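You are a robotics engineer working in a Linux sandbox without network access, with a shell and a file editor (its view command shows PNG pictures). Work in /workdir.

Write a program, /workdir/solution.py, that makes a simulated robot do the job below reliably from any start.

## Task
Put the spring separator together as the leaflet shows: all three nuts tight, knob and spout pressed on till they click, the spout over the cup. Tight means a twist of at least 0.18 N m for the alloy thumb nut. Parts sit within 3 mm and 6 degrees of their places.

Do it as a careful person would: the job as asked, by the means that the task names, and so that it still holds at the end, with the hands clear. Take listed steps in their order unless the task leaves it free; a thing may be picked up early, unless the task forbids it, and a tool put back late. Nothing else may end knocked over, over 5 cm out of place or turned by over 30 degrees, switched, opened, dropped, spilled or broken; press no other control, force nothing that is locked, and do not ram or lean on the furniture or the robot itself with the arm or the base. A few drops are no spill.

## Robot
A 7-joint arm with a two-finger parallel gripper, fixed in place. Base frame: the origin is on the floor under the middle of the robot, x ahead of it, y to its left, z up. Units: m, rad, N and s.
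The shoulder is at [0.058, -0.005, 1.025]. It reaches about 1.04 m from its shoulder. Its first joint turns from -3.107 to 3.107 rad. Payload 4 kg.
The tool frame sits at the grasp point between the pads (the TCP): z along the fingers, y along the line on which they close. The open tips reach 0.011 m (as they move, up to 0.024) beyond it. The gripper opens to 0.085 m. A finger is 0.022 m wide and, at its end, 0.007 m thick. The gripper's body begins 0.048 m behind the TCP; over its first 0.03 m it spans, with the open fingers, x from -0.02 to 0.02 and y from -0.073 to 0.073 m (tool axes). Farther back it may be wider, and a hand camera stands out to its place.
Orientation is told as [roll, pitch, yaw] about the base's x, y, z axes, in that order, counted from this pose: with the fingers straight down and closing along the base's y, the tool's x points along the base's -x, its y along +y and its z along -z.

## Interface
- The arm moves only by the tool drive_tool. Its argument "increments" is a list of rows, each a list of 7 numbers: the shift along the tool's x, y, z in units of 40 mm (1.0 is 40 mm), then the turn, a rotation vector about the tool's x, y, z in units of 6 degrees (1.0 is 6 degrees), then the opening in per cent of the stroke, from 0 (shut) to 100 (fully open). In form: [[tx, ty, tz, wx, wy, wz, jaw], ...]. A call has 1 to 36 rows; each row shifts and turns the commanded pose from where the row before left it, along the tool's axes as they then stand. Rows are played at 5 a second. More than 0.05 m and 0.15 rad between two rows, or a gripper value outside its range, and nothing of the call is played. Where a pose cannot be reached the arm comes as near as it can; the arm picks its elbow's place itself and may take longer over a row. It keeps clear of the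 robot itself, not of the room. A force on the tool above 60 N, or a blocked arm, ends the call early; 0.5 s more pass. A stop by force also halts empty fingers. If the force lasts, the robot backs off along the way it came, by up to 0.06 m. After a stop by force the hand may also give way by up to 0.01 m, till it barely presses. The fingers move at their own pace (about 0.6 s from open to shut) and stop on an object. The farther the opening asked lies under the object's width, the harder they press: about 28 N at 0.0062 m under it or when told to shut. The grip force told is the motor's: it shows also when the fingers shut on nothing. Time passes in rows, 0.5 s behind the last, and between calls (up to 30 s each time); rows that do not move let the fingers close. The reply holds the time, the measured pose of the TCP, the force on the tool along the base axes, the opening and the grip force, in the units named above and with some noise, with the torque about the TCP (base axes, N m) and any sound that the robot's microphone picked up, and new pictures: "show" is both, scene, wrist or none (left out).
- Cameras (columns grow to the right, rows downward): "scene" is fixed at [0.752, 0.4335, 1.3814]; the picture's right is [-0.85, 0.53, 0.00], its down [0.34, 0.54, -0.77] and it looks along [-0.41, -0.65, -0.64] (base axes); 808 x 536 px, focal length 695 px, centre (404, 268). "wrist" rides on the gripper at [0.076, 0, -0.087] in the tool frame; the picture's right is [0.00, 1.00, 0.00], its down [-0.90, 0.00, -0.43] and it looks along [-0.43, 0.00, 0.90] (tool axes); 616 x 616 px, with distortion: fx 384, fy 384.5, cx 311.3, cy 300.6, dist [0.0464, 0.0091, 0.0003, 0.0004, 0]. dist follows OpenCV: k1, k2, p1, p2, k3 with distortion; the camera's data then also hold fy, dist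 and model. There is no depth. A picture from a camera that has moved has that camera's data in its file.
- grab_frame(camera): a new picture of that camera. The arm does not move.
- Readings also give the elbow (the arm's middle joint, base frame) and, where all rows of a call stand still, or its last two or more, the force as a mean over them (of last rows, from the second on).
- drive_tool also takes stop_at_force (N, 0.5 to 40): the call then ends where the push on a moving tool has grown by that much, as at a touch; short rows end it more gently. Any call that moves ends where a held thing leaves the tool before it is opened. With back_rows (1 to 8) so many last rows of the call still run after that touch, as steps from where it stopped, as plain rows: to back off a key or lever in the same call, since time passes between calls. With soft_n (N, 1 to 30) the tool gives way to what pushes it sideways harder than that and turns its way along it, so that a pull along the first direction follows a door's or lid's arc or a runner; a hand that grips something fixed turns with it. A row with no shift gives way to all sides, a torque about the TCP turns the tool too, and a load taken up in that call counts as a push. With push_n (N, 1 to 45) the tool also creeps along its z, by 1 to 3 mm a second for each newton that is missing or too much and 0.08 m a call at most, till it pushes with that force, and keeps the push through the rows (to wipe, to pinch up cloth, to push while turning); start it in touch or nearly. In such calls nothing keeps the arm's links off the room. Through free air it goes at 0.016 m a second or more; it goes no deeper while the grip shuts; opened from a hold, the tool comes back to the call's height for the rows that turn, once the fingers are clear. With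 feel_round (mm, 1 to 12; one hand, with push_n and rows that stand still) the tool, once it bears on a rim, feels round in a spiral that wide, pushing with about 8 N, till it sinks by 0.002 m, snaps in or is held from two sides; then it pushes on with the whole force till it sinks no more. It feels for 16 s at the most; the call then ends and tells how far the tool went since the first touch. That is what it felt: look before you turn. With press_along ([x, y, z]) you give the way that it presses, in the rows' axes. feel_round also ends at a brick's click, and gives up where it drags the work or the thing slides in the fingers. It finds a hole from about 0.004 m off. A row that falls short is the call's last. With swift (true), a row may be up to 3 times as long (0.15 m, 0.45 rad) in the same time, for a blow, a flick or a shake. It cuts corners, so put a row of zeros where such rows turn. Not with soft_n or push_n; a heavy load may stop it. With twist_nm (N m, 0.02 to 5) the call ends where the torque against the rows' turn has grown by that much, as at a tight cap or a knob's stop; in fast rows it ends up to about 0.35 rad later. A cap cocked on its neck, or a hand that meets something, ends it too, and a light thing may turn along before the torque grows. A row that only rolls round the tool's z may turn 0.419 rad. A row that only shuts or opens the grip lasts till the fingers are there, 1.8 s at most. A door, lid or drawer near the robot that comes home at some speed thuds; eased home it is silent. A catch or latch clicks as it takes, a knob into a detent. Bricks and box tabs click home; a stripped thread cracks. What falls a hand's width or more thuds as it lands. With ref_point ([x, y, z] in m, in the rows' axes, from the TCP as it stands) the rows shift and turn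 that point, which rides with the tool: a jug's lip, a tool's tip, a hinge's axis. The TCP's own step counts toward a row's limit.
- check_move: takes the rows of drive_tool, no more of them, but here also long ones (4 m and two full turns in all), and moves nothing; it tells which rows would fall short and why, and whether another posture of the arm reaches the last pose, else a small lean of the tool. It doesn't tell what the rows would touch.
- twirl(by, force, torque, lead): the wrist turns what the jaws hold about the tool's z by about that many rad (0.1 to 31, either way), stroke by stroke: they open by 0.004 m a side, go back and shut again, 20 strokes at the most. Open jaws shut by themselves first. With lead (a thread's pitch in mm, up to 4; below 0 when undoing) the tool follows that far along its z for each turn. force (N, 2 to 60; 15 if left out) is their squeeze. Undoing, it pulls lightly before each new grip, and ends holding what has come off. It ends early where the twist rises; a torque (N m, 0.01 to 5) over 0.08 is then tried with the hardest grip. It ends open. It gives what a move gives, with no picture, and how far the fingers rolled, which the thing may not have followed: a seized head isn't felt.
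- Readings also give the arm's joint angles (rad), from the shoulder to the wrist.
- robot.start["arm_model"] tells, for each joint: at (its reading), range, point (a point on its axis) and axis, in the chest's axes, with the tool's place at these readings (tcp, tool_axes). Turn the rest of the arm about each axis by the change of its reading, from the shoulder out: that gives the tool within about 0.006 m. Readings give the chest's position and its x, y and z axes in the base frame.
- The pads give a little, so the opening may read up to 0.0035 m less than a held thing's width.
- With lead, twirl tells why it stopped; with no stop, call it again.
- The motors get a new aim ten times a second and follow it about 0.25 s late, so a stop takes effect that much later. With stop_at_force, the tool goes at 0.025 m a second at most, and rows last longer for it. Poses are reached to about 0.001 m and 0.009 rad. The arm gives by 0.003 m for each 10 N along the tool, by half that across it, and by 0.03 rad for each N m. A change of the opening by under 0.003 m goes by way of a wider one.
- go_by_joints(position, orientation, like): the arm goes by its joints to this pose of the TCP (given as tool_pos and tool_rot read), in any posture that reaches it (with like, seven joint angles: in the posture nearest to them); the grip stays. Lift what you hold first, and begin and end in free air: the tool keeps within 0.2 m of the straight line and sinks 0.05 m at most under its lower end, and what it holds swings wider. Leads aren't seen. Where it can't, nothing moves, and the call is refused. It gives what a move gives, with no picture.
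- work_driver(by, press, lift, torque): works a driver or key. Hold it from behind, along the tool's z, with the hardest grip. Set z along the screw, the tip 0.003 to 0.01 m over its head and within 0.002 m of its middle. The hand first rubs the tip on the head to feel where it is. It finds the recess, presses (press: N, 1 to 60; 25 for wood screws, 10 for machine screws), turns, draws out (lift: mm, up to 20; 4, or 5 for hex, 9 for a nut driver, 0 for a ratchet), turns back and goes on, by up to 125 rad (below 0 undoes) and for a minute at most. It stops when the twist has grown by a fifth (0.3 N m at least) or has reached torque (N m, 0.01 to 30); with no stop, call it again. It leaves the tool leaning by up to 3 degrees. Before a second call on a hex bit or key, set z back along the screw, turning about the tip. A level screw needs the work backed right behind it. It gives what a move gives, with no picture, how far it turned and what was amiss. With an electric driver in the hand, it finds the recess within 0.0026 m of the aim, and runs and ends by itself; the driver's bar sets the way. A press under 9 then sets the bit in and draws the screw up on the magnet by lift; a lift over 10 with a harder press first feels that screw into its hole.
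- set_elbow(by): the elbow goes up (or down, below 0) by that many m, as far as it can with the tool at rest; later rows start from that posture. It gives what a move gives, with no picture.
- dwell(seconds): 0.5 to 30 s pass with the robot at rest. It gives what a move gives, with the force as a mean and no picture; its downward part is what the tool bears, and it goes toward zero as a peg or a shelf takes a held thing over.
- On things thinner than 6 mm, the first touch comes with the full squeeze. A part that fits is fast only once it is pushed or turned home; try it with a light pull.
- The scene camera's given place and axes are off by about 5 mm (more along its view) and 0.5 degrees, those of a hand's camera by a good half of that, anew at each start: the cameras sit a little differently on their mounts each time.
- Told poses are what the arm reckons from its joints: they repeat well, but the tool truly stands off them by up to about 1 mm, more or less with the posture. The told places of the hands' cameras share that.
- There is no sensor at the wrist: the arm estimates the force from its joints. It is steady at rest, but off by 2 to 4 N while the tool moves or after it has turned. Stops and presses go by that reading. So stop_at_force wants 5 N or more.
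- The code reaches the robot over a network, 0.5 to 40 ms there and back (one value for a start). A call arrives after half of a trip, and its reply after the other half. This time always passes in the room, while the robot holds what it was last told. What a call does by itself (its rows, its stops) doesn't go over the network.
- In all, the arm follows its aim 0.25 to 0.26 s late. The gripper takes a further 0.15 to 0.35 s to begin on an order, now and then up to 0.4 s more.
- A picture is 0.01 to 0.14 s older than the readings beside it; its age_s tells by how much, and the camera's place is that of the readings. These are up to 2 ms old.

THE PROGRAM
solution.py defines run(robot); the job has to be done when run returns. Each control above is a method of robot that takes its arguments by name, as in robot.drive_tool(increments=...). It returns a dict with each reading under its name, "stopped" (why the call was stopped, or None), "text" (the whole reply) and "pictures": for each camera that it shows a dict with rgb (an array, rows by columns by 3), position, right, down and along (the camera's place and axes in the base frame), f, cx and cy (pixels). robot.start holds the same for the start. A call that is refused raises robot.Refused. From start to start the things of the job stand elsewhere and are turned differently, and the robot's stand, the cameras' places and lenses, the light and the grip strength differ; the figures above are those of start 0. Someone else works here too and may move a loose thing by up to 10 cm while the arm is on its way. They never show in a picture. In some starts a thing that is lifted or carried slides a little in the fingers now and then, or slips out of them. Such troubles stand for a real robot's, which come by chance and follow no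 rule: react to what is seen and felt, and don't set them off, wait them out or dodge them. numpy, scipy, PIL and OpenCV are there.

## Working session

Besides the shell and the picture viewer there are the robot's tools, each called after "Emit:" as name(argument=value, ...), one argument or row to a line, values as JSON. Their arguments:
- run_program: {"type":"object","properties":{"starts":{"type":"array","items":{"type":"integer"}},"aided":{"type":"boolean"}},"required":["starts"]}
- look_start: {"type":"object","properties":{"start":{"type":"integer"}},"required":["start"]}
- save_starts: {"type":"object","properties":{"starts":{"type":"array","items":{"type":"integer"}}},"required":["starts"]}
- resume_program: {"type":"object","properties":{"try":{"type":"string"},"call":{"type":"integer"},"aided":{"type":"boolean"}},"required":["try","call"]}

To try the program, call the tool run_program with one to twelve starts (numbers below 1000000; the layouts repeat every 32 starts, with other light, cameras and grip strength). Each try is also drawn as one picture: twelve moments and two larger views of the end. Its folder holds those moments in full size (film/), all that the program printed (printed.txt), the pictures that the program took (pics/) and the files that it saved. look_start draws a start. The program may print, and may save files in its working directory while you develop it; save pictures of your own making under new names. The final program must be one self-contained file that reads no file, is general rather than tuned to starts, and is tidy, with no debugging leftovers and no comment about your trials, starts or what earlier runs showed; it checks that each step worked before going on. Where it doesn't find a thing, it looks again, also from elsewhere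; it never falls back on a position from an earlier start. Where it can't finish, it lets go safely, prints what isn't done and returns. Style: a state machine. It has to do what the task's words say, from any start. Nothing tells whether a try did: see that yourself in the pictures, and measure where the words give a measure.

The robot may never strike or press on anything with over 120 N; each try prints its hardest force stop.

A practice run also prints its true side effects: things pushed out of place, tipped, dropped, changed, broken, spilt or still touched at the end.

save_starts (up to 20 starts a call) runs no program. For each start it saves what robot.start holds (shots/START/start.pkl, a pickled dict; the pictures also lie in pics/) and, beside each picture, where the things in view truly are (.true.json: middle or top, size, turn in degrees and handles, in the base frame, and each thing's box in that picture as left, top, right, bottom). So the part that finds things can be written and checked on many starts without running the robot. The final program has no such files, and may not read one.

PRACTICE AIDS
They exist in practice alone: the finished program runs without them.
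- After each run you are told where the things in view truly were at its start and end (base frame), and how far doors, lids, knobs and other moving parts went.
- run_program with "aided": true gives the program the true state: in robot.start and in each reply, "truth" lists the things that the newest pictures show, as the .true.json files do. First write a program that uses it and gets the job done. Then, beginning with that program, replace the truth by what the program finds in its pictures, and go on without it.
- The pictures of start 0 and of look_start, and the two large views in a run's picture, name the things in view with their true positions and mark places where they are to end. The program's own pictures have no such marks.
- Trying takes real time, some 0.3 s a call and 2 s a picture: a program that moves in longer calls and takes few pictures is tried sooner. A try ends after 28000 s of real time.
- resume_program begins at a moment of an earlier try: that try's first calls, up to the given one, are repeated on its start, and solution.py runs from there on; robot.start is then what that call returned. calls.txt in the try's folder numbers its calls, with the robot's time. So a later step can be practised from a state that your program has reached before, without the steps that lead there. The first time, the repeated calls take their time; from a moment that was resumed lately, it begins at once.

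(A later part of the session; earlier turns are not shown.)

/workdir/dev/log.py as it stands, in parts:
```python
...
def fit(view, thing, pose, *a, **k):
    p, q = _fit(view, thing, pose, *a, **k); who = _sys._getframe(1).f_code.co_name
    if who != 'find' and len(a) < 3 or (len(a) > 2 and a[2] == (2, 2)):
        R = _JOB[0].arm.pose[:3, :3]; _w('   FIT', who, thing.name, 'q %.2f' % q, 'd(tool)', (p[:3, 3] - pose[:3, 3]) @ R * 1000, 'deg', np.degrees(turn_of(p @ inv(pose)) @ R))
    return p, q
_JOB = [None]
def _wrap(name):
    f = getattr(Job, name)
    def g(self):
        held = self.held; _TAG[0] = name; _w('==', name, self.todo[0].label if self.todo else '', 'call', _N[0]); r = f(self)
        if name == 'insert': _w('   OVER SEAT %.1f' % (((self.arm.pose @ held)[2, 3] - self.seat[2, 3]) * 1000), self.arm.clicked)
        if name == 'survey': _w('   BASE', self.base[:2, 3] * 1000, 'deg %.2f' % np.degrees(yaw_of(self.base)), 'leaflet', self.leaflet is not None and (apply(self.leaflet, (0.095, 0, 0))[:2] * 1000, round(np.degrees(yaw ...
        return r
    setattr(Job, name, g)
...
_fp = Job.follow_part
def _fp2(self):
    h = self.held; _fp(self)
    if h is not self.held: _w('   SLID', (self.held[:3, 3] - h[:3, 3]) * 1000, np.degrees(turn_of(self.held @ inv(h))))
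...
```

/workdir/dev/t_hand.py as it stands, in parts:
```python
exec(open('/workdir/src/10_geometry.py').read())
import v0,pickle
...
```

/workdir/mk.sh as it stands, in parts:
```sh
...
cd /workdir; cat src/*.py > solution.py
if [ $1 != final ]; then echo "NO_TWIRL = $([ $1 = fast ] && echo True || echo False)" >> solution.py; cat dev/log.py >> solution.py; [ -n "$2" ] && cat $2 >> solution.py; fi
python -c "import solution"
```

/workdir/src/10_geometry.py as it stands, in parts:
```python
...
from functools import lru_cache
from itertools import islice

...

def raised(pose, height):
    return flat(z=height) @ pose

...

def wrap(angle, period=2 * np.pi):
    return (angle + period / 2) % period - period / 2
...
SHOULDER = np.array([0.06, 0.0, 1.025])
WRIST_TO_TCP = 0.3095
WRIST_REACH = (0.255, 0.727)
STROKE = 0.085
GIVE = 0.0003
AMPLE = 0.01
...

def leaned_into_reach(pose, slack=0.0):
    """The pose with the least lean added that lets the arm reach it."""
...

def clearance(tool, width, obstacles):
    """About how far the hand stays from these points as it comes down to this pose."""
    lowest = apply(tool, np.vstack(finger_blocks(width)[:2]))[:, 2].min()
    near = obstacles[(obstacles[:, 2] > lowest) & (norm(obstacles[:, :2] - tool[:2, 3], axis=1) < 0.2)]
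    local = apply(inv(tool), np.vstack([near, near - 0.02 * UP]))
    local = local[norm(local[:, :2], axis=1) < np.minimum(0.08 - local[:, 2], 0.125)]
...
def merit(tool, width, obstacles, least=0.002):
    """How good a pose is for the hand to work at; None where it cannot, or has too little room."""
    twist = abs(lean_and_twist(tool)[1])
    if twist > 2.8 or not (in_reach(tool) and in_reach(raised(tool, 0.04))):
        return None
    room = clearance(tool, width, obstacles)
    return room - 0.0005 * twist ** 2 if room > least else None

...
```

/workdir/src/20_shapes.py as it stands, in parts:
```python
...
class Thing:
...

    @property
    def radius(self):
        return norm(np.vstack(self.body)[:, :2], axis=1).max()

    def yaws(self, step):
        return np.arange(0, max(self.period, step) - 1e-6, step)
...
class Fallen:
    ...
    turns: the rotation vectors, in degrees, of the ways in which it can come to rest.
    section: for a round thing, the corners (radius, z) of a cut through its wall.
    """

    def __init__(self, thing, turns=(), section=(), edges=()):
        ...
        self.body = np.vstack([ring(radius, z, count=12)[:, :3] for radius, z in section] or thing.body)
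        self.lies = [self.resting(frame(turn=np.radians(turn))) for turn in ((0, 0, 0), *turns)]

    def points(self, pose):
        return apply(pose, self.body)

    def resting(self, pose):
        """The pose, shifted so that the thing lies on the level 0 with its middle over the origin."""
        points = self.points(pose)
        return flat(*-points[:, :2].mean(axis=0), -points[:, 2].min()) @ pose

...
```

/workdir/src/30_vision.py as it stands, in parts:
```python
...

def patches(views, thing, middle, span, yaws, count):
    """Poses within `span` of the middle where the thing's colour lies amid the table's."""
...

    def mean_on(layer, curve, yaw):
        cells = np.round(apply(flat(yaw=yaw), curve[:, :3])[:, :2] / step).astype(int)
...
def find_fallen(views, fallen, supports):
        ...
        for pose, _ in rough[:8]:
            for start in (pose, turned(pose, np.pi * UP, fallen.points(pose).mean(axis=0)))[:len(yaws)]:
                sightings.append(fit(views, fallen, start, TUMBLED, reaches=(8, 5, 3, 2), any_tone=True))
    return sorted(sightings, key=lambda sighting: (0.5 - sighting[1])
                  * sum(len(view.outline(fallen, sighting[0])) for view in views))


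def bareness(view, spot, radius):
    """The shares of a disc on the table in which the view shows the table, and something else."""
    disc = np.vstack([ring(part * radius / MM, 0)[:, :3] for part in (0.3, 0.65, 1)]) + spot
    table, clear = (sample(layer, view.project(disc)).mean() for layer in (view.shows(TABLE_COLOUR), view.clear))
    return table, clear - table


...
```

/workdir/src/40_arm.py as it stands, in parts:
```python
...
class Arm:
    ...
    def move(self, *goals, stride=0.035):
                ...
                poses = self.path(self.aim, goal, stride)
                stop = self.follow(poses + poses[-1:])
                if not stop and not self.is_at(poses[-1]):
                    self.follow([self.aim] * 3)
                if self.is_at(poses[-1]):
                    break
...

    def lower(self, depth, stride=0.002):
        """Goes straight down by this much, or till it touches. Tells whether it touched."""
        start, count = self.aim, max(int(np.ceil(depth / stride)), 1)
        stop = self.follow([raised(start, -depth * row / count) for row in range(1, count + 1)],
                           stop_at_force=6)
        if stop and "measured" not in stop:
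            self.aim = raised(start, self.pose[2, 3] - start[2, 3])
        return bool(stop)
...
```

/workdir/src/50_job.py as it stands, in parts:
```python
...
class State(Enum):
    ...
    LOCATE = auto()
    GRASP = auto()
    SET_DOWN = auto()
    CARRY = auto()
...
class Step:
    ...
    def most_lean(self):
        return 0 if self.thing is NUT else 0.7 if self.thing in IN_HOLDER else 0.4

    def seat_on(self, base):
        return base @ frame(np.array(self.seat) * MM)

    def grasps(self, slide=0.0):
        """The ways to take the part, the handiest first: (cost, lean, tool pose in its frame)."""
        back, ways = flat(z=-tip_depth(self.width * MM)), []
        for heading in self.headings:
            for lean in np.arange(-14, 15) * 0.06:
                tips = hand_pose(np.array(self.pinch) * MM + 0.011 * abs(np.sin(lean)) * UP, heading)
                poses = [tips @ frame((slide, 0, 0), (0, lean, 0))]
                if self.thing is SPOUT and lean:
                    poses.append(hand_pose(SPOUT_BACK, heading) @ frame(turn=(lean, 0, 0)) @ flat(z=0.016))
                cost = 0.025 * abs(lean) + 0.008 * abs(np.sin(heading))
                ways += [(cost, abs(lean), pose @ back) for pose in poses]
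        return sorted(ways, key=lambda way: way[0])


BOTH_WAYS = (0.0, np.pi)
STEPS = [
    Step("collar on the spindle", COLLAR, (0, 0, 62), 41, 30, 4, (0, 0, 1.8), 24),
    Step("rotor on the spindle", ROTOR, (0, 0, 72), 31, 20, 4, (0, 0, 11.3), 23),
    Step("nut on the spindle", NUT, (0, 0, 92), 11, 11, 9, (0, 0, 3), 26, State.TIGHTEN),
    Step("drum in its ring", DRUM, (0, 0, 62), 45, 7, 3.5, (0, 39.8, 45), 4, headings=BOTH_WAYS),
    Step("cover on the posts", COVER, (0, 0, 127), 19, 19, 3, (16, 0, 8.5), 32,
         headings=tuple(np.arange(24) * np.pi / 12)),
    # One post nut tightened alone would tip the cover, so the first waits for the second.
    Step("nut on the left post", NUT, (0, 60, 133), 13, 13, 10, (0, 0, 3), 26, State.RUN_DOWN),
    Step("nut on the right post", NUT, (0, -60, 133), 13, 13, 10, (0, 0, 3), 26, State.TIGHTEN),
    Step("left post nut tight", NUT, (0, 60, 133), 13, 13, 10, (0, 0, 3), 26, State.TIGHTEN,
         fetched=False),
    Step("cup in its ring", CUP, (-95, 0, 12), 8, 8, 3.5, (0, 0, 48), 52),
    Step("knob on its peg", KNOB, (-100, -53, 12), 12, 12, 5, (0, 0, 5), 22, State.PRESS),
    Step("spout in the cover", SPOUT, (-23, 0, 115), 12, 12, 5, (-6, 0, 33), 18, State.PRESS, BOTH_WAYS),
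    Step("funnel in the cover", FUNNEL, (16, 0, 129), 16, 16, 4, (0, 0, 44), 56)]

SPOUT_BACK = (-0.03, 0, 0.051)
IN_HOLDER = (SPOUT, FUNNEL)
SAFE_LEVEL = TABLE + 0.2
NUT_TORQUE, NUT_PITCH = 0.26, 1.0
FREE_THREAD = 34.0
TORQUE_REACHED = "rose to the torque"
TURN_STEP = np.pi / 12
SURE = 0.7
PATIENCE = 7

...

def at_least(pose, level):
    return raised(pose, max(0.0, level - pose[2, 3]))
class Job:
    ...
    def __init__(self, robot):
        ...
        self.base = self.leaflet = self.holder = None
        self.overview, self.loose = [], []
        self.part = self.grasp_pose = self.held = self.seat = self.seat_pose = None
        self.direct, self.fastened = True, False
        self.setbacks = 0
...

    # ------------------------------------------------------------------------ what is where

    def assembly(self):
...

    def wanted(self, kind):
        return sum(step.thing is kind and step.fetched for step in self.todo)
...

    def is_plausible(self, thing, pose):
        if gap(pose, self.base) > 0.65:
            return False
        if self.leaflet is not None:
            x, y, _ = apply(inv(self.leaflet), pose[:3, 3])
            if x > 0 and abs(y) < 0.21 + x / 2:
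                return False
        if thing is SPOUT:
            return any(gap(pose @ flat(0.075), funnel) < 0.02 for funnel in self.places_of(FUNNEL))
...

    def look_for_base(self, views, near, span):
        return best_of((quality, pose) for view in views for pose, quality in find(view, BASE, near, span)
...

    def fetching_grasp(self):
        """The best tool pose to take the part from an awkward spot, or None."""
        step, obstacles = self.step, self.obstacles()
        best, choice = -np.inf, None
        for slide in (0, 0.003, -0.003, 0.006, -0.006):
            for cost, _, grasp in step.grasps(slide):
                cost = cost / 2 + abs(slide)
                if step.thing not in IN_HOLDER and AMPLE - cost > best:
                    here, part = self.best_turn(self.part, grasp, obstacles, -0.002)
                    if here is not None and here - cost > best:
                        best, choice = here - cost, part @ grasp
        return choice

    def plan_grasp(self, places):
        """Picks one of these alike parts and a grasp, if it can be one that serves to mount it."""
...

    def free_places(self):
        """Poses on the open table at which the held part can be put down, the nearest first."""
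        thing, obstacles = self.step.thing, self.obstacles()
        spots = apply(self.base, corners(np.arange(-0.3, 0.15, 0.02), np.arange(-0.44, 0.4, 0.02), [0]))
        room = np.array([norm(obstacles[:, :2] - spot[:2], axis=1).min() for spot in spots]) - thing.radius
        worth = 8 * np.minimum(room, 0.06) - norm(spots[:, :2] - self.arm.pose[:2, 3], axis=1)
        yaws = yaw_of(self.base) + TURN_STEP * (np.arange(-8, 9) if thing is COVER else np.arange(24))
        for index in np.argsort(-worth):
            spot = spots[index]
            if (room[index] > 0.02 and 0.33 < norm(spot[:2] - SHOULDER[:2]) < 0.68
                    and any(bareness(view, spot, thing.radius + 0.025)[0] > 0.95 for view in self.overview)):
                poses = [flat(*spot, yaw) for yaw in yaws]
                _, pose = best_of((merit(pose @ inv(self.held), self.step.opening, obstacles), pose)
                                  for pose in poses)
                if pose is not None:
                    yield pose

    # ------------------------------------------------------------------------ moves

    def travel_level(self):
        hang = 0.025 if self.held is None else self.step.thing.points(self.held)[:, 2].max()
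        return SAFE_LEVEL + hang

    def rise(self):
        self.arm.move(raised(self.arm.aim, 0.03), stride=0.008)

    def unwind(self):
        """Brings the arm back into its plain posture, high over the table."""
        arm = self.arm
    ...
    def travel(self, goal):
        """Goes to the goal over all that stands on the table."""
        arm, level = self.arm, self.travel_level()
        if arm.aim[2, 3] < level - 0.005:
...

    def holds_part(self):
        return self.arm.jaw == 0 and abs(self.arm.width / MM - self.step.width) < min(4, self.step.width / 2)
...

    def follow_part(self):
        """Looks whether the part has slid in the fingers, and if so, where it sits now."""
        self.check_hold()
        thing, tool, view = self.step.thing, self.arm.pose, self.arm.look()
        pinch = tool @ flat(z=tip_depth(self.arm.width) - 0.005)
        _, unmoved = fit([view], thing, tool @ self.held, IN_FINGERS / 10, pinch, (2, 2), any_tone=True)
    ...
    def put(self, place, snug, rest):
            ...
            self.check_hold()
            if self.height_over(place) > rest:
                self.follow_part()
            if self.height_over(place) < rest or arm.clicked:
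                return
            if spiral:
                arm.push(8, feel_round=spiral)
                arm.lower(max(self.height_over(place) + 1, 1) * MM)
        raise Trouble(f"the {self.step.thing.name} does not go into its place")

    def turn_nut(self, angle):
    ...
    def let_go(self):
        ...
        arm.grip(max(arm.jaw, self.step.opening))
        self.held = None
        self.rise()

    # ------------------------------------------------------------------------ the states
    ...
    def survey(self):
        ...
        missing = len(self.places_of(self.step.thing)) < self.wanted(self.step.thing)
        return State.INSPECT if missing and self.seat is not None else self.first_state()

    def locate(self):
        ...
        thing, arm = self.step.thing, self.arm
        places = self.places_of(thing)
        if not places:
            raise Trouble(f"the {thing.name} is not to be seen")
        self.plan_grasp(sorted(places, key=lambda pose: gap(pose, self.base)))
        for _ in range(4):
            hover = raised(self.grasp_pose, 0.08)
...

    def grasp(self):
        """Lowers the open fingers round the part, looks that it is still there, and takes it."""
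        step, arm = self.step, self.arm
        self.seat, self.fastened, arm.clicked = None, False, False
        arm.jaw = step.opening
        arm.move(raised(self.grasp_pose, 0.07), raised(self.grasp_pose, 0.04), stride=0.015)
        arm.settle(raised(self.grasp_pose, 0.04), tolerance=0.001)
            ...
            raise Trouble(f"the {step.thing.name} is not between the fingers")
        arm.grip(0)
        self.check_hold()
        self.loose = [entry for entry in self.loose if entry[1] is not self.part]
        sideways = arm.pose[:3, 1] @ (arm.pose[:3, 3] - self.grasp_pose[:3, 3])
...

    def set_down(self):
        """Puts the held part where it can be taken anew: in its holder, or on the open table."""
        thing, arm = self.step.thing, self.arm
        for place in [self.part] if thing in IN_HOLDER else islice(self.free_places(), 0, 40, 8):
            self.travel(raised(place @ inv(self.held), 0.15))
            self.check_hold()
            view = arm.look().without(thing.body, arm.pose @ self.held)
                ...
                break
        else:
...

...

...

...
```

```bash
cd /workdir; python - <<'E'
exec(open('dev/sub.py').read())
sub('src/10_geometry.py',[
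("from itertools import islice","from itertools import islice, product"),
("""def raised(pose, height):
    return flat(z=height) @ pose""","""def raised(pose, height, up=UP):
    return frame(height * up) @ pose"""),
("def wrap(",'''def tilt_of(pose):
    return np.arccos(np.clip(pose[2, 2], -1, 1))


def wrap('''),
("WRIST_TO_TCP = 0.3095\n","UPPER_ARM, FOREARM, WRIST_TO_TCP = 0.421, 0.314, 0.3095\n"),
("STROKE = 0.085\n","WRIST_BEND = 1.98\nSTROKE = 0.085\n"),
("def leaned_into_reach(",'''def wrist_bend(pose):
    """The angle between the forearm and the hand, with the elbow up."""
    wrist = pose[:3, 3] - WRIST_TO_TCP * pose[:3, 2] - SHOULDER
    along = np.clip((FOREARM ** 2 + wrist @ wrist - UPPER_ARM ** 2) / (2 * FOREARM * norm(wrist)), -1, 1)
    under = unit(np.cross(wrist, np.cross(wrist, UP)))
    return norm(swing(along * unit(wrist) + np.sqrt(1 - along ** 2) * under, pose[:3, 2]))


def leaned_into_reach('''),
("def clearance(",'''def hang(tool, width):
    """How far the hand's lowest point lies under the TCP."""
    return -(np.vstack(finger_blocks(width) + HAND_BLOCKS) @ tool[2, :3]).min()


def way_out(tool):
    """The way that the open hand leaves a part: straight up, unless a pad lies under the part."""
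    return -tool[:3, 2] if abs(tool[2, 1]) > 0.15 else UP


def clearance('''),
("""    lowest = apply(tool, np.vstack(finger_blocks(width)[:2]))[:, 2].min()
    near = obstacles[(obstacles[:, 2] > lowest) & (norm(obstacles[:, :2] - tool[:2, 3], axis=1) < 0.2)]
""","""    lowest, middle = tool[2, 3] - hang(tool, width), apply(tool, (0, 0, -0.12))
    if lowest < TABLE + MM:
        return -np.inf
    near = obstacles[(obstacles[:, 2] > lowest) & (norm(obstacles[:, :2] - middle[:2], axis=1) < 0.2)]
"""),
("""    twist = abs(lean_and_twist(tool)[1])
    if twist > 2.8 or not (in_reach(tool) and in_reach(raised(tool, 0.04))):
        return None
    room = clearance(tool, width, obstacles)
    return room - 0.0005 * twist ** 2 if room > least else None""","""    if tool[2, 2] > 0.1 or not (in_reach(tool) and in_reach(raised(tool, 0.04, way_out(tool)))):
        return None
    lean, twist = lean_and_twist(tool)
    if abs(twist) > 2.8 or wrist_bend(tool) > WRIST_BEND:
        return None
    room = clearance(tool, width, obstacles)
    return room - 0.0005 * twist ** 2 - 0.1 * max(norm(lean) - 0.7, 0) ** 2 if room > least else None"""),
])
sub('src/20_shapes.py',[
("""        self.lies = [self.resting(frame(turn=np.radians(turn))) for turn in ((0, 0, 0), *turns)]
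""","""        self.lies = [self.resting(frame(turn=np.radians(turn))) for turn in ((0, 0, 0), *turns)]
        sides = [self.resting(frame(turn=(0, way * np.pi / 2, 0))) for way in (1, -1) if section]
        self.rests = self.lies + sides
"""),
("""    section: for a round thing, the corners (radius, z) of a cut through its wall.
""","""    section: for a round thing, the corners (radius, z) of a cut through its wall.
    lies, rests: the poses in which it may be found, and in which it may be put down.
"""),
])
sub('src/30_vision.py',[
("""    return sorted(sightings, key=lambda sighting: (0.5 - sighting[1])
                  * sum(len(view.outline(fallen, sighting[0])) for view in views))
""","""    return sorted(sightings, key=lambda sighting: (0.5 - sighting[1])
                  * sum(len(view.outline(fallen, sighting[0])) for view in views))


def levelled(views, fallen, pose, quality):
    \"\"\"The pose set quite upright, if the views agree with that about as well.\"\"\"
    upright = turned(pose, swing(pose[:3, 2], UP), fallen.points(pose).mean(axis=0))
    upright, agreed = fit(views, fallen, upright, STANDING + (0, 0, 0.003, 0, 0, 0), any_tone=True)
    return upright if tilt_of(pose) < 0.15 and agreed > quality - 0.06 else pose
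""")])
sub('src/40_arm.py',[
("""                stop = self.follow(poses + poses[-1:])
""","""                stop = self.follow(poses + poses[-1:])
                if stop and "left the tool" in stop:
                    raise Trouble("the part slipped out of the fingers")
"""),
("def lower(self, depth, stride=0.002):","def lower(self, depth, stride=0.002, up=UP):"),
("raised(start, -depth * row / count) for","raised(start, -depth * row / count, up) for"),
("self.aim = raised(start, self.pose[2, 3] - start[2, 3])","self.aim = raised(start, (self.pose - start)[:3, 3] @ up, up)"),
])
sub('src/50_job.py',[
("    GRASP = auto()\n","    EXAMINE = auto()\n    GRASP = auto()\n"),
("return 0 if self.thing is NUT else 0.7 if self.thing in IN_HOLDER else 0.4","return {NUT: 0, FUNNEL: 0.7, SPOUT: 1.6}.get(self.thing, 0.4)"),
(("    def grasps(self","BOTH_WAYS ="),'''    def grasps(self, slide=0.0):
        """The ways to take the part as it stands, the handiest first: (cost, lean, tool pose in its frame)."""
        ways = []
        for heading, lean in product(self.headings, np.arange(-26, 27) * 0.06):
            cost = 0.025 * abs(lean) + 0.008 * abs(np.sin(heading))
            if abs(lean) < 0.85:
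                tips = hand_pose(np.array(self.pinch) * MM + 0.011 * abs(np.sin(lean)) * UP, heading)
                ways.append((cost, abs(lean), self.behind(tips @ frame((slide, 0, 0), (0, lean, 0)))))
            if self.thing is SPOUT and lean:
                x, depth = (-0.03, 0.016) if abs(lean) < 0.75 else (-0.043, 0.005)
                tips = hand_pose((x, 0, SPOUT_BACK), heading) @ frame(turn=(lean, 0, 0)) @ flat(z=depth)
                ways.append((cost, abs(lean), self.behind(tips)))
        return sorted(ways, key=lambda way: way[0])

    def fetching_grasps(self):
        """The ways to take the part just to put it down again, also from below: (cost, tool pose)."""
        ways = [(cost / 2 + abs(slide), grasp) for slide in (0, 0.003, -0.003, 0.006, -0.006)
                for cost, _, grasp in self.grasps(slide)]
        if self.thing in WAISTS:
            waist = hand_pose(WAISTS[self.thing] * MM * UP, 0)
            ways += [(0.012 + abs(slide) / 2, self.behind(waist @ frame(turn=(0, lean, 0)) @ flat(slide, 0, 0.005)))
                     for lean in np.arange(-36, 36) * np.pi / 36 for slide in np.arange(-3, 4) * 0.003]
        return sorted(ways, key=lambda way: way[0])

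    def behind(self, tips):
        """The tool pose that has the finger tips, shut on the part, at this pose."""
        return tips @ flat(z=-tip_depth(self.width * MM))

    def rest_for(self, grasp):
        """The best way to put the part down from this grasp, upright if it can be: (merit, pose).
        Where the hand reaches lower than the part, the pose is that much over the level 0."""
        options = []
        for rest in FALLEN[self.thing].rests:
            tool = rest @ grasp
            fall, lean = max(hang(tool, self.width * MM) - tool[2, 3] + 0.0015, 0), np.pi - tilt_of(tool)
            if fall < 0.007 and lean < 1:
                options.append((-0.03 * tilt_of(rest) - 2 * fall - 0.1 * max(lean - 0.7, 0) ** 2,
                                raised(rest, fall)))
        return best_of(options)


'''),
("SPOUT_BACK = (-0.03, 0, 0.051)\n","SPOUT_BACK = 0.051\nWAISTS = {COLLAR: 5, NUT: 9, KNOB: 8, CUP: 46, FUNNEL: 49}\n"),
("PATIENCE = 7","PATIENCE = 10"),
("""        self.overview, self.loose = [], []
""","""        self.overview, self.loose = [], []
        self.astray, self.spots = set(), []
"""),
("""    def is_plausible(self, thing, pose):
        if gap(pose, self.base) > 0.65:
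            return False
        if self.leaflet is not None:
            x, y, _ = apply(inv(self.leaflet), pose[:3, 3])
            if x > 0 and abs(y) < 0.21 + x / 2:
                return False
""","""    def is_in_area(self, points):
        \"\"\"Whether these points lie near enough to the base, and not behind the leaflet.\"\"\"
        near = norm(points[..., :2] - self.base[:2, 3], axis=-1) < 0.65
        if self.leaflet is None:
            return near
        x, y, _ = np.moveaxis(apply(inv(self.leaflet), points), -1, 0)
        return near & ((x < 0) | (np.abs(y) > 0.21 + x / 2))

    def is_plausible(self, thing, pose):
        if not self.is_in_area(pose[:3, 3]):
            return False
"""),
("    def look_for_base(",'''    def likely_spots(self, count):
        """Where to look for a missing part: first where its colour shows, then round the base."""
        thing, step = self.step.thing, 0.004
        grid = level_grid(self.base[:3, 3], 0.65, step, TABLE + 0.012)
        known = self.assembly() + [other.points(pose) for other, pose in self.loose]
        own, table = seen_from_above([view.without(known, frame()) for view in self.overview], thing, grid)
        score = (cv2.blur(own, (4, 4)) * cv2.blur(table, (25, 25)) * self.is_in_area(grid)
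                 - 0.4 * norm(grid - self.step.seat_on(self.base)[:3, 3], axis=2))
        score[np.abs(norm(grid[..., :2] - SHOULDER[:2], axis=2) - 0.56) > 0.36] = -1
        spots = []
        for _ in range(count):
            spots.append(grid[np.unravel_index(score.argmax(), score.shape)])
            score[norm(grid - spots[-1], axis=2) < 0.07] = -1
        return spots

    def supports(self, spot):
        """The points round a spot on which a dropped part may lie."""
        seat, obstacles = self.step.seat_on(self.base)[:3, 3], self.obstacles()
        points = [(*cell[:2], top_near(obstacles, cell, 0.006))
                  for cell in level_grid(spot, 0.075, 0.015, TABLE).reshape(-1, 3)]
        points = np.vstack([points, seat + np.outer((0, 0.01, 0.02, 0.03), UP)])
        return points[norm(points[:, :2] - spot[:2], axis=1) < 0.075]

    def look_for_base('''),
(("    def fetching_grasp(self","    def plan_grasp("),'''    def fetching_grasp(self):
        """The best tool pose to take the part from an awkward spot or to turn it upright, or None."""
        step, obstacles = self.step, self.obstacles()
        best, choice = -np.inf, None
        for cost, grasp in step.fetching_grasps():
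            there, _ = step.rest_for(grasp)
            if there is not None and not self.is_from_holder() and AMPLE + there - cost > best:
                here, part = self.best_turn(self.part, grasp, obstacles, -0.002)
                if here is not None and here + there - cost > best:
                    best, choice = here + there - cost, part @ grasp
        return choice

'''),
("""    def wanted(self, kind):""","""    def is_from_holder(self):
        return self.step.thing in (SPOUT, FUNNEL) and self.step.thing not in self.astray

    def wanted(self, kind):"""),
("IN_HOLDER = (SPOUT, FUNNEL)\n",""),
("def at_least(",'''def top_near(points, spot, radius):
    """The level of the highest of the points that lie within this radius of a spot, or the table's."""
    return points[norm(points[:, :2] - spot[:2], axis=1) < radius, 2].max(initial=TABLE)


def at_least('''),
(("    def free_places(self","    # ------------------------------------------------------------------------ moves"),'''    def free_places(self):
        """Poses on the open table at which the held part can be put down, the nearest first."""
        step, obstacles, grasp = self.step, self.obstacles(), inv(self.held)
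        _, rest = step.rest_for(grasp)
        if rest is None:
            return
        radius = norm(FALLEN[step.thing].points(rest)[:, :2], axis=1).max()
        spots = apply(self.base, corners(np.arange(-0.3, 0.15, 0.02), np.arange(-0.44, 0.4, 0.02), [0]))
        room = np.array([norm(obstacles[:, :2] - spot[:2], axis=1).min() for spot in spots]) - radius
        worth = 8 * np.minimum(room, 0.06) - norm(spots[:, :2] - self.arm.pose[:2, 3], axis=1)
        yaws = yaw_of(self.base) + TURN_STEP * (np.arange(-8, 9) if step.thing is COVER else np.arange(24))

        def handiness(place):
            """A part that is laid on its side has to be taken again from its other end."""
            sides = BOTH_WAYS if tilt_of(rest) > 1 else BOTH_WAYS[:1]
            merits = [merit(turned(place @ grasp, side * UP), step.opening, obstacles) for side in sides]
            return None if None in merits else sum(merits)

        for index in np.argsort(-worth):
            spot = spots[index]
            if (room[index] > 0.02 and 0.33 < norm(spot[:2] - SHOULDER[:2]) < 0.68
                    and any(bareness(view, spot, radius + 0.025)[0] > 0.95 for view in self.overview)):
                places = [flat(*spot, yaw) @ rest for yaw in yaws]
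                _, place = best_of((handiness(place), place) for place in places)
                if place is not None:
                    yield place, spot, radius

'''),
(("    def travel_level(self","    def unwind("),'''    def travel_level(self, goal):
        depths = [0.025, hang(self.arm.aim, self.arm.jaw), hang(goal, self.arm.jaw)]
        if self.held is not None:
            depths.append(self.step.thing.points(self.held)[:, 2].max())
        return SAFE_LEVEL + max(depths)

    def rise(self, up=UP):
        self.arm.move(raised(self.arm.aim, 0.03, up), stride=0.008)

'''),
("self.arm, self.travel_level()","self.arm, self.travel_level(goal)"),
('''    def follow_part(self):
        """Looks whether the part has slid in the fingers, and if so, where it sits now."""
        self.check_hold()
        thing, tool, view = self.step.thing, self.arm.pose, self.arm.look()
''','''    def is_out_of_sight(self, part):
        """Whether something stands between the wrist camera and the part."""
        eye, middle = (self.arm.pose @ self.arm.mount)[:3, 3], self.step.thing.points(part).mean(axis=0)
        obstacles = self.obstacles()
        return any(top_near(obstacles, point, 0.012) > point[2] for point in np.linspace(middle, eye, 14))

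    def is_seen_at(self, view, place):
        pose, quality = fit([view], self.step.thing, place, STANDING / 10, reaches=(4, 2), any_tone=True)
        return quality > 0.55 and gap(pose, place) < 0.0025

    def is_on_seat(self):
        """Looks whether the part is on its seat, from a second side if need be."""
        arm = self.arm
        arm.jaw = max(self.step.opening, 0.06)
        for height, turn in ((0.07, 0), (0.12, -0.8 * np.sign(lean_and_twist(self.seat_pose)[1]))):
            goal = turned(raised(self.seat_pose, height, way_out(self.seat_pose)), turn * UP)
            self.travel(goal) if turn or gap(goal, arm.pose) > 0.045 else arm.move(goal)
            if self.is_seen_at(arm.look(), self.seat):
                return True
        return False

    def follow_part(self, view):
        """Sees whether the part has slid in the fingers, and if so, where it sits now."""
        thing, tool = self.step.thing, self.arm.pose
'''),
("""            if self.height_over(place) > rest:
                self.follow_part()
            if self.height_over(place) < rest or arm.clicked:
                return
""","""            if self.height_over(place) < rest or arm.clicked:
                return
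            view = arm.look()
            self.follow_part(view)
            if self.height_over(place) < rest or self.is_seen_at(view, place):
                return
"""),
("""        self.held = None
        self.rise()
""","""        self.held = None
        self.rise(way_out(arm.aim))
"""),
("""        return State.INSPECT if missing and self.seat is not None else self.first_state()
""","""        if missing and self.seat is not None and self.is_on_seat():
            return State.INSPECT
        return self.first_state()
"""),
("""        places = self.places_of(thing)
        if not places:
            raise Trouble(f"the {thing.name} is not to be seen")
        self.plan_grasp(sorted(places, key=lambda pose: gap(pose, self.base)))
""","""        places = sorted(self.places_of(thing), key=lambda pose: gap(pose, self.base))
        if not places and self.setbacks < 2 and thing not in self.astray:
            raise Trouble(f"the {thing.name} is not to be seen")
        if not places or thing in self.astray:
            self.spots = self.likely_spots(12) if len(places) < self.wanted(thing) else []
            self.spots += [FALLEN[thing].middle(pose) for pose in places]
            return State.EXAMINE
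        self.plan_grasp(places)
"""),
("    def grasp(self):",'''    def examine(self):
        """Looks at the next spot from three sides for a part that may lie in any way."""
        arm, thing, fallen = self.arm, self.step.thing, FALLEN[self.step.thing]
        if not self.spots:
            self.loose, self.setbacks = [], self.setbacks + 2
            raise Trouble(f"the {thing.name} is not to be found")
        spot, views = self.spots.pop(0), []
        over = (*spot[:2], max(TABLE + 0.11, top_near(self.obstacles(), spot, 0.1) + 0.06))
        arm.jaw = STROKE
        for twist in (-1.9, 0, 1.9):
            pose = hand_pose(over, bearing(over) + twist)
            arm.move(pose) if views else self.travel(pose)
            views.append(arm.look())
        others = [step.seat_on(self.base) for step in self.mounted if step.thing is thing]
        others += [pose for pose in self.places_of(thing) if norm(fallen.middle(pose) - spot) > MM]
        sightings = [(pose, quality) for pose, quality in find_fallen(views, fallen, self.supports(spot))
                     if quality > 0.6 and all(norm(fallen.middle(pose) - fallen.middle(other)) > 0.014
                                              for other in others)]
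        if not sightings:
            return State.EXAMINE
        part = levelled(views, fallen, *sightings[0])
        if gap(part, self.step.seat_on(self.base)) < 0.002 and part[2, 3] < TABLE + self.step.settled:
            return State.REGRIP
        self.astray.add(thing)
        self.loose = [(kind, pose) for kind, pose in self.loose
                      if kind is not thing or any(pose is other for other in others)] + [(thing, part)]
        if norm((fallen.middle(part) - spot)[:2]) > 0.03:
            self.spots.insert(0, fallen.middle(part))
            return self.again(State.EXAMINE)
        self.plan_grasp([part])
        arm.jaw = self.step.opening
        self.travel(raised(self.grasp_pose, 0.07, way_out(self.grasp_pose)))
        return State.GRASP

    def grasp(self):'''),
("""    def seat_on(self, base):""","""    @property
    def settled(self):
        return (self.seat[2] + self.rest) * MM

    def seat_on(self, base):"""),
("""    # ------------------------------------------------------------------------ what is where
""","""    def again(self, state):
        \"\"\"Counts a setback, and goes back to this state unless there have been too many.\"\"\"
        self.setbacks += 1
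        return state if self.setbacks <= PATIENCE else State.WITHDRAW

    # ------------------------------------------------------------------------ what is where
"""),
(("        arm.jaw = step.opening\n        arm.move(raised(self.grasp_pose, 0.07)","        arm.grip(0)\n        self.check_hold()\n        self.loose"),'''        arm.jaw, up = step.opening, way_out(self.grasp_pose)
        arm.move(raised(self.grasp_pose, 0.07, up), raised(self.grasp_pose, 0.04, up), stride=0.015)
        arm.settle(raised(self.grasp_pose, 0.04, up), tolerance=0.001)
        if arm.lower(0.04, 0.005, up) and arm.pose[2, 3] > self.grasp_pose[2, 3] + 0.002:
            raise Trouble(f"the fingers met something over the {step.thing.name}")
        arm.settle(self.grasp_pose, tolerance=0.0006)
        if step.thing not in self.astray and not self.is_out_of_sight(self.part):
            pose, quality = fit([arm.look()], step.thing, self.part, reaches=(8, 4, 2))
            if quality < 0.5 or gap(pose, self.part) > 0.003:
                raise Trouble(f"the {step.thing.name} is not between the fingers")
'''),
(("    def set_down(self","    def carry(self"),'''    def set_down(self):
        """Puts the held part where it can be taken anew: in its holder, or on the open table."""
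        thing, arm = self.step.thing, self.arm
        if self.is_from_holder():
            place = self.part
            self.travel(raised(place @ inv(self.held), 0.03))
            self.put(place, 12, 8)
        else:
            place = self.go_over_free_place()
            arm.move(raised(place @ inv(self.held), 0.025))
            arm.lower(0.025)
        self.let_go()
        self.loose.append((thing, place))
        return self.again(State.LOCATE if self.seat is None else State.SURVEY)

'''),
("    def holds_part(self):",'''    def go_over_free_place(self):
        """Carries the part over a place that a fresh look shows to be free, and gives that place."""
        thing, arm = self.step.thing, self.arm
        for place, spot, radius in islice(self.free_places(), 0, 40, 8):
            self.travel(raised(place @ inv(self.held), 0.15))
            view = arm.look().without(thing.body, arm.pose @ self.held)
            if bareness(view, spot, radius + 0.01)[1] < 0.1:
                return place
        raise Trouble(f"there is no room to put the {thing.name} down")

    def holds_part(self):'''),
("""        self.follow_part()
        self.arm.move""","""        self.check_hold()
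        self.follow_part(self.arm.look())
        self.arm.move"""),
(("        step, arm = self.step, self.arm\n        arm.jaw = max(step.opening, 0.06)\n        for height, turn in ((0.07, 0), (0.12, -0.8 * np.sign(lean_and_twist(self.seat_pose)[1]))):\n            goal = turned(raised(self.seat_pose, height), turn","    def regrip("),'''        step = self.step
        if not self.is_on_seat():
            raise Trouble(f"the {step.thing.name} is not on its seat")
        if not {State.RELEASE: True, State.PRESS: self.arm.clicked}.get(step.then, self.fastened):
            return self.again(State.REGRIP)
        print(f"done: {step.label}")
        self.mounted.append(self.todo.pop(0))
        self.seat, self.fastened, self.setbacks = None, False, 0
        return self.first_state()

'''),
("""        holding, lost = self.held is not None and self.holds_part(), self.held is not None
""","""        holding = self.held is not None and self.holds_part()
"""),
("""        self.let_go()
        if lost and self.seat is not None:
            return State.INSPECT
""","""        if self.held is not None:
            self.astray.add(self.step.thing)
        self.let_go()
"""),
])
sub('src/20_shapes.py',[("""    def resting(self, pose):""","""    def middle(self, pose):
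        return self.points(pose).mean(axis=0)

    def resting(self, pose):"""),
("""        points = self.points(pose)
        return flat(*-points[:, :2].mean(axis=0), -points[:, 2].min()) @ pose""","""        return flat(*-self.middle(pose)[:2], -self.points(pose)[:, 2].min()) @ pose""")])
sub('src/30_vision.py',[("fallen.points(pose).mean(axis=0)","fallen.middle(pose)"),
(("def patches(","    def mean_on("),'''def level_grid(middle, half_side, step, z):
    ticks = np.arange(-half_side, half_side, step)
    return np.dstack([*np.meshgrid(middle[0] + ticks, middle[1] + ticks), np.full((len(ticks),) * 2, z)])


def seen_from_above(views, thing, grid):
    """The shares of the views that show the thing's colour at each grid point, and the table's."""
    layers = sum(sample(np.dstack([view.shows(thing.colour), view.shows(TABLE_COLOUR), view.clear]),
                        view.project(grid)) for view in views)
    return (layers[..., k] / np.maximum(layers[..., 2], 1) for k in (0, 1))


def patches(views, thing, middle, span, yaws, count):
    """Poses within `span` of the middle where the thing's colour lies amid the table's."""
    step, half_side = 0.003, span + norm(thing.around[:, :2], axis=1).max()
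    grid = level_grid(middle, half_side, step, TABLE + thing.skin[0, 2])
    own, table = seen_from_above(views, thing, grid)

''')])
sub('dev/log.py',[("def _fp2(self):\n    h = self.held; _fp(self)","def _fp2(self, view):\n    h = self.held; _fp(self, view)"),("if who != 'find' and","if who not in ('find', 'find_fallen') and"),
("_JOB = [None]","""_JOB = [None]
_ff = find_fallen
def find_fallen(views, fallen, supports):
    t0 = _tm.time(); res = _ff(views, fallen, supports); out = []; seen = []
    for p, q in res:
        if not any(norm(fallen.middle(p) - fallen.middle(o)) < 0.005 and p[:3, 2] @ o[:3, 2] > 0.8 for o in seen):
            seen.append(p); out.append(f"{(fallen.middle(p) * 1000).round().astype(int)} t{np.degrees(tilt_of(p)):.0f} q{q:.2f}")
    _w('   FALLEN %.0fs' % (_tm.time() - t0), *out[:3], sep=' | '); return res""")])
E
grep -h "FIT inspect nut" runs/014*/trace.txt | cut -c1-70 | head -30; grep -c "== survey" runs/014*/trace.txt; cat dev/t_plan.py
```

```text
   FIT inspect nut q 0.23 d(tool) [-0.37 -1.35  0.  ] deg [ 0. -0. -0.
   FIT inspect nut q 0.20 d(tool) [ 1.64 -0.5   0.01] deg [ 0. -0. -0.
   FIT inspect nut q 0.20 d(tool) [ 0.73 -0.89  0.  ] deg [ 0. -0. -0.
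   FIT inspect nut q 0.18 d(tool) [ 0.25 -0.65  0.01] deg [ 0. -0. -0.
   FIT inspect nut q 0.17 d(tool) [-0.39 -0.79 -0.  ] deg [ 0.  0. -0.
   FIT inspect nut q 0.20 d(tool) [-0.34 -0.59  0.  ] deg [ 0. -0. -0.
   FIT inspect nut q 0.27 d(tool) [-0.03 -1.03  0.  ] deg [-0. -0. -0.
   FIT inspect nut q 0.23 d(tool) [-0.75  0.36 -0.  ] deg [ 0. -0. -0.
   FIT inspect nut q 0.27 d(tool) [-0.34 -1.29  0.01] deg [-0. -0. -0.
   FIT inspect nut q 0.22 d(tool) [1.08 0.06 0.  ] deg [ 0. -0. -0.]
   FIT inspect nut q 0.23 d(tool) [-0.46 -0.67  0.  ] deg [-0. -0. -0.
   FIT inspect nut q 0.22 d(tool) [-0.51  0.29 -0.  ] deg [ 0. -0. -0.
   FIT inspect nut q 0.25 d(tool) [-0.11 -1.48  0.01] deg [ 0. -0. -0.
   FIT inspect nut q 0.22 d(tool) [ 0.89  0.33 -0.  ] deg [ 0. -0. -0.
   FIT inspect nut q 0.95 d(tool) [-0.68 -0.08 -0.  ] deg [-0. -0.  0.
   FIT inspect nut q 0.98 d(tool) [-0.32 -0.06 -0.  ] deg [0. 0. 0.]
   FIT inspect nut q 0.97 d(tool) [-0.41 -0.07  0.  ] deg [-0. -0. -0.
   FIT inspect nut q 1.00 d(tool) [-0.01  0.21  0.  ] deg [ 0. -0.  0.
   FIT inspect nut q 1.00 d(tool) [-0.53 -0.02 -0.  ] deg [ 0. -0. -0.
   FIT inspect nut q 0.98 d(tool) [-0.49 -0.11 -0.  ] deg [-0. -0.  0.
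   FIT inspect nut q 0.12 d(tool) [ 0.96 -0.63 -0.  ] deg [ 0. -0.  0.
   FIT inspect nut q 0.30 d(tool) [ 1.73 -0.15 -0.01] deg [ 0. -0.  0.
   FIT inspect nut q 0.98 d(tool) [-0.03  0.36  0.  ] deg [ 0. -0.  0.
   FIT inspect nut q 0.97 d(tool) [-0.4   0.12 -0.  ] deg [-0. -0.  0.
   FIT inspect nut q 1.00 d(tool) [-0.31  0.34 -0.  ] deg [0. 0. 0.]
   FIT inspect nut q 0.93 d(tool) [-0.44  0.22 -0.  ] deg [-0. -0.  0.
   FIT inspect nut q 1.00 d(tool) [-0.2   0.23  0.  ] deg [-0. -0.  0.
   FIT inspect nut q 0.98 d(tool) [0.04 0.3  0.  ] deg [-0. -0.  0.]
   FIT inspect nut q 1.00 d(tool) [-0.19 -0.11  0.  ] deg [0. 0. 0.]
   FIT inspect nut q 0.18 d(tool) [-1.08 -0.5   0.  ] deg [0. 0. 0.]
runs/014_start12/trace.txt:7
runs/014_start13/trace.txt:2
runs/014_start26/trace.txt:3
runs/014_start30/trace.txt:1
runs/014_start34/trace.txt:4
runs/014_start44/trace.txt:3
runs/014_start50/trace.txt:1
runs/014_start61/trace.txt:7
from data import *
import json
P={t.name:t for t in (COLLAR,ROTOR,NUT,DRUM,COVER,CUP,KNOB,SPOUT,FUNNEL)}
def world(s):
    T=[dict(t,name=NAMES[t['name']]) for c in('scene','wrist') for t in json.load(open(f'/workdir/shots/{s}/pics/000_{c}.true.json'))['things'] if t['name'] in NAMES]
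    T=list({(t['name'],tuple(t['centre'])):t for t in T}.values())
    j=Job.__new__(Job); j.todo=list(STEPS); j.mounted=[]; j.part=None; j.leaflet=None
    if any(t['name']=='base' for t in T): j.base=base_of(T)
    else:
        k={0:(.548,-.209,-45),2:(.685,.19,0),3:(.635,.24,0),18:(.598,.301,45)}.get(s)
        if k is None:
            d=pickle.load(open(f'/workdir/shots/{s}/start.pkl','rb'))['pictures']['scene']; c=frame(d['position']); c[:3,:3]=np.column_stack([d[a] for a in('right','down','along')])
            p=blue_spots(View(d,c))[0]; y={26:-45,29:45}.get(s,0); k=(*apply(flat(p[0],p[1],0,np.radians(y)),(.03,0,0))[:2],y)
        j.base=flat(k[0],k[1],TABLE,np.radians(k[2]))
    j.loose=[]
    for t in T:
        if t['name']=='leaflet': j.leaflet=flat(*t['centre'][:2],TABLE,np.radians(t['yaw']+90))@flat(-.095)
        if t['name'] in P:
            pose=flat(*t['centre'][:2],TABLE,np.radians(t['yaw']+90))
            if t['name']=='spout': pose=pose@flat(.036); j.holder=pose
            j.loose.append((P[t['name']],pose))
    return j
if __name__=='__main__':
  for s in range(32):
    j=world(s); out=[]; t0=time.time()
    while j.todo:
        st=j.step; j.part=min(j.places_of(st.thing),key=lambda p:gap(p,j.base))
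        try:
            j.plan_grasp(sorted(j.places_of(st.thing),key=lambda p:gap(p,j.base))); g,d=j.grasp_pose,j.direct; obs=j.obstacles(); ln=norm(lean_and_twist(g)[0]); c=clearance(g,st.opening,obs); c2=1
            if d: held=inv(g)@j.part; T=j.best_turn(st.seat_on(j.base),inv(held),obs)[1]@inv(held); c2=clearance(T,st.opening,obs)
            if not d or ln>0.01 or min(c,c2)<0.004: out.append(f"{st.thing.name}{'' if d else '*'} {ln:.2f} {c*1000:.0f}/{min(c2*1000,10):.0f}")
        except Trouble as e: out.append('FAIL '+st.thing.name)
        j.loose=[e for e in j.loose if e[1] is not j.part]; j.mounted.append(j.todo.pop(0))
    print(s,round(time.time()-t0),'s',', '.join(out))
```

```bash
cd /workdir/dev; sed -i 's/j.part=None; j.leaflet=None/j.part=None; j.leaflet=None; j.astray=set(); j.holder=None/' t_plan.py; cat > t_fall.py <<'E'
from t_plan import *
import data, types
data.bareness=lambda *a:(1,0)
rng=np.random.default_rng(1)
for k in map(int,sys.argv[1:]):
  st=STEPS[k]; F=FALLEN[st.thing]
  for li in range(1,len(F.lies)):
    res=[]; t0=time.time()
    for trial in range(8):
        j=world(int(rng.integers(32))); j.overview=[0]; j.astray={st.thing}
        for _ in range(k+1):
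            pl=j.places_of(j.step.thing)
            if pl and j.step.fetched: old=pl[0]; j.loose=[e for e in j.loose if e[1] is not old]
            if j.step is not st: j.mounted.append(j.todo.pop(0))
        for _ in range(200):
            xy=old[:2,3]+rng.normal(0,0.06,2); p=flat(*xy,TABLE,rng.uniform(0,6.3))@F.lies[li]
            if norm(j.obstacles()[:,None,:2]-F.points(p)[::3,:2],axis=2).min()>0.006: break
        out=''
        for hop in range(4):
            try: j.plan_grasp([p])
            except Trouble: out+='FAIL'; break
            g=j.grasp_pose; j.held=inv(g)@j.part; out+='%.0f'%(180-np.degrees(tilt_of(g)))
            if j.direct:
                T=j.best_turn(st.seat_on(j.base),inv(j.held),j.obstacles())[1]@inv(j.held); out+='>S%.0f'%(180-np.degrees(tilt_of(T))); break
            j.arm=types.SimpleNamespace(pose=g); pl=next(j.free_places(),None)
            if pl is None: out+='NOROOM'; break
            fall=F.points(pl[0])[:,2].min()-TABLE; out+='>%.0f(t%.0f f%.0f) '%(180-np.degrees(tilt_of(pl[0]@inv(j.held))),np.degrees(tilt_of(pl[0])),fall*1e3); p=raised(pl[0],-fall)
        res.append(out)
    print(st.thing.name,li,'%.0fs'%(time.time()-t0),' | '.join(res),flush=True)
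E
(timeout 500 python t_plan.py > /tmp/plan.txt 2>&1 &) ; timeout 560 python t_fall.py 0 2 8 9 10 11; cat /tmp/plan.txt | tr '\n' ';'
```

```text
collar 1 9s 15>15(t90 f0) 45>45(t0 f0) 0>S0 | 45>45(t0 f0) 0>S0 | 45>45(t0 f0) 0>S0 | 45>45(t0 f0) 0>S0 | 10>10(t90 f0) 10>10(t90 f0) 45>45(t0 f0) 0>S0 | 15>15(t90 f0) 45>45(t0 f0) 0>S0 | 45>45(t0 f0) 0>S0 | 15>15(t90 f0) 30>30(t90 f0) 45>45(t0 f0) 0>S0
nut 1 8s 16>16(t90 f0) 16>16(t90 f0) 16>16(t90 f0) 16>16(t90 f0)  | 45>45(t0 f0) 0>S0 | 45>45(t0 f0) 0>S0 | 45>45(t0 f0) 0>S0 | 16>16(t90 f0) 45>45(t0 f0) 0>S0 | 16>16(t90 f0) 45>45(t0 f0) 0>S0 | 45>45(t0 f0) 0>S0 | 45>45(t0 f0) 0>S0
nut 2 30s 50>50(t180 f0) 50>40(t90 f5) 44>48(t0 f1) 0>S0 | 50>40(t90 f5) 45>45(t0 f0) 0>S0 | 50>50(t180 f0) 50>50(t180 f0) 50>50(t180 f0) 50>50(t180 f0)  | 50>50(t180 f0) 50>50(t180 f0) 50>50(t180 f0) 50>50(t180 f0)  | 50>50(t180 f0) 50>50(t180 f0) 50>50(t180 f0) 50>40(t90 f5)  | 45>45(t180 f0) 50>50(t180 f0) 50>50(t180 f0) 50>50(t180 f0)  | 45>45(t180 f0) 50>50(t180 f0) 50>50(t180 f0) 50>50(t180 f0)  | 50>50(t180 f0) 50>50(t180 f0) 50>50(t180 f0) 50>50(t180 f0) 
cup 1 10s 33>33(t90 f0) 48>50(t0 f0) 3>S3 | 44>48(t0 f0) 3>S3 | 47>45(t0 f0) 3>S3 | 47>45(t0 f0) 3>S3 | FAIL | 38>38(t90 f0) 45>45(t0 f0) 3>S3 | 50>48(t0 f0) 3>S3 | 45>45(t0 f0) 3>S3
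cup 2 23s 40>40(t180 f0) 40>40(t180 f0) 40>40(t180 f0) 40>40(t180 f0)  | 40>52(t90 f6) 45>45(t0 f0) 3>S3 | 45>47(t90 f0) 45>45(t0 f0) 3>S3 | 45>45(t180 f0) 45>45(t180 f0) 45>45(t90 f0) 47>45(t0 f0)  | 45>47(t90 f0) 45>45(t0 f0) 3>S3 | 45>45(t180 f0) 45NOROOM | 45NOROOM | 45>45(t180 f0) 45>45(t180 f0) 45>47(t90 f0) 47>45(t0 f0) 
knob 1 11s 45>45(t0 f0) 17>S17 | 45>45(t0 f0) 17>S17 | 15>15(t90 f0) 45>45(t0 f0) 17>S17 | 25>25(t90 f0) 45>45(t0 f0) 17>S17 | 45>45(t0 f0) 17>S17 | 45>45(t0 f0) 17>S17 | 45>45(t0 f0) 17>S17 | 45>45(t0 f0) 17>S17
knob 2 32s 45>45(t180 f1) 45>45(t180 f1) 45>45(t180 f1) 45>45(t180 f1)  | 45>45(t180 f1) 45>45(t180 f1) 45>45(t180 f1) 45>45(t180 f1)  | 45>45(t180 f1) 45>45(t180 f1) 45>45(t180 f1) 45>45(t180 f1)  | 45>45(t180 f1) 45>45(t180 f1) 45>45(t180 f1) 45>45(t180 f1)  | 45>45(t180 f1) 45>45(t180 f1) 45>45(t180 f1) 45>45(t180 f1)  | 45>45(t180 f1) 45>45(t180 f1) 45>45(t180 f1) 45>45(t180 f1)  | 45>45(t180 f1) 45>45(t90 f4) 45>45(t0 f0) 17>S17 | 45>45(t180 f1) 45>45(t180 f1) 45>45(t180 f1) 45>45(t90 f4) 
spout 1 8s FAIL | 9>9(t92 f0) 9>9(t92 f0) 9>9(t92 f0) 9>9(t92 f0)  | 9>9(t92 f0) 9>9(t92 f0) 9>9(t92 f0) 9>9(t92 f0)  | FAIL | 9>9(t92 f0) 9>9(t92 f0) 9>9(t92 f0) 9>9(t92 f0)  | FAIL | 9>S83 | 9>9(t92 f0) 9>9(t92 f0) 9>9(t92 f0) 9>9(t92 f0) 
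spout 2 2s 9>S83 | FAIL | FAIL | 6>6(t92 f0) 9>S83 | 9>S83 | 9>9(t92 f0) 9>S83 | 9>S83 | 9>S83
funnel 1 12s 48>S17 | 15>50(t0 f0) 0>S0 | 40>S31 | 32>45(t0 f0) 3>S3 | 35>35(t65 f0) 48>S17 | 41>48(t0 f0) 0>S0 | 48>S17 | 16>55(t0 f0) 0>S0
funnel 2 29s 45>45(t180 f2) 45>45(t90 f0) 54>S38 | 45>45(t180 f2) 45>45(t180 f2) 45>45(t180 f2) 45>47(t90 f0)  | 45>45(t180 f2) 45>45(t180 f2) 45>47(t90 f0) 52>S38 | 45>45(t180 f2) 45NOROOM | FAIL | 10>10(t180 f1) 45>45(t180 f2) 45>47(t90 f0) 52>S38 | 45>45(t180 f2) 45>45(t180 f2) 45>45(t90 f0) 52>S38 | 45NOROOM
Traceback (most recent call last):;  File "/workdir/dev/t_plan.py", line 27, in <module>;    st=j.step; j.part=min(j.places_of(st.thing),key=lambda p:gap(p,j.base));                      ~~~^^^^^^^^^^^^^^^^^^^^^^^^^^^^^^^^^^^^^^^^^^^^^^^^^^;ValueError: min() iterable argument is empty;
```

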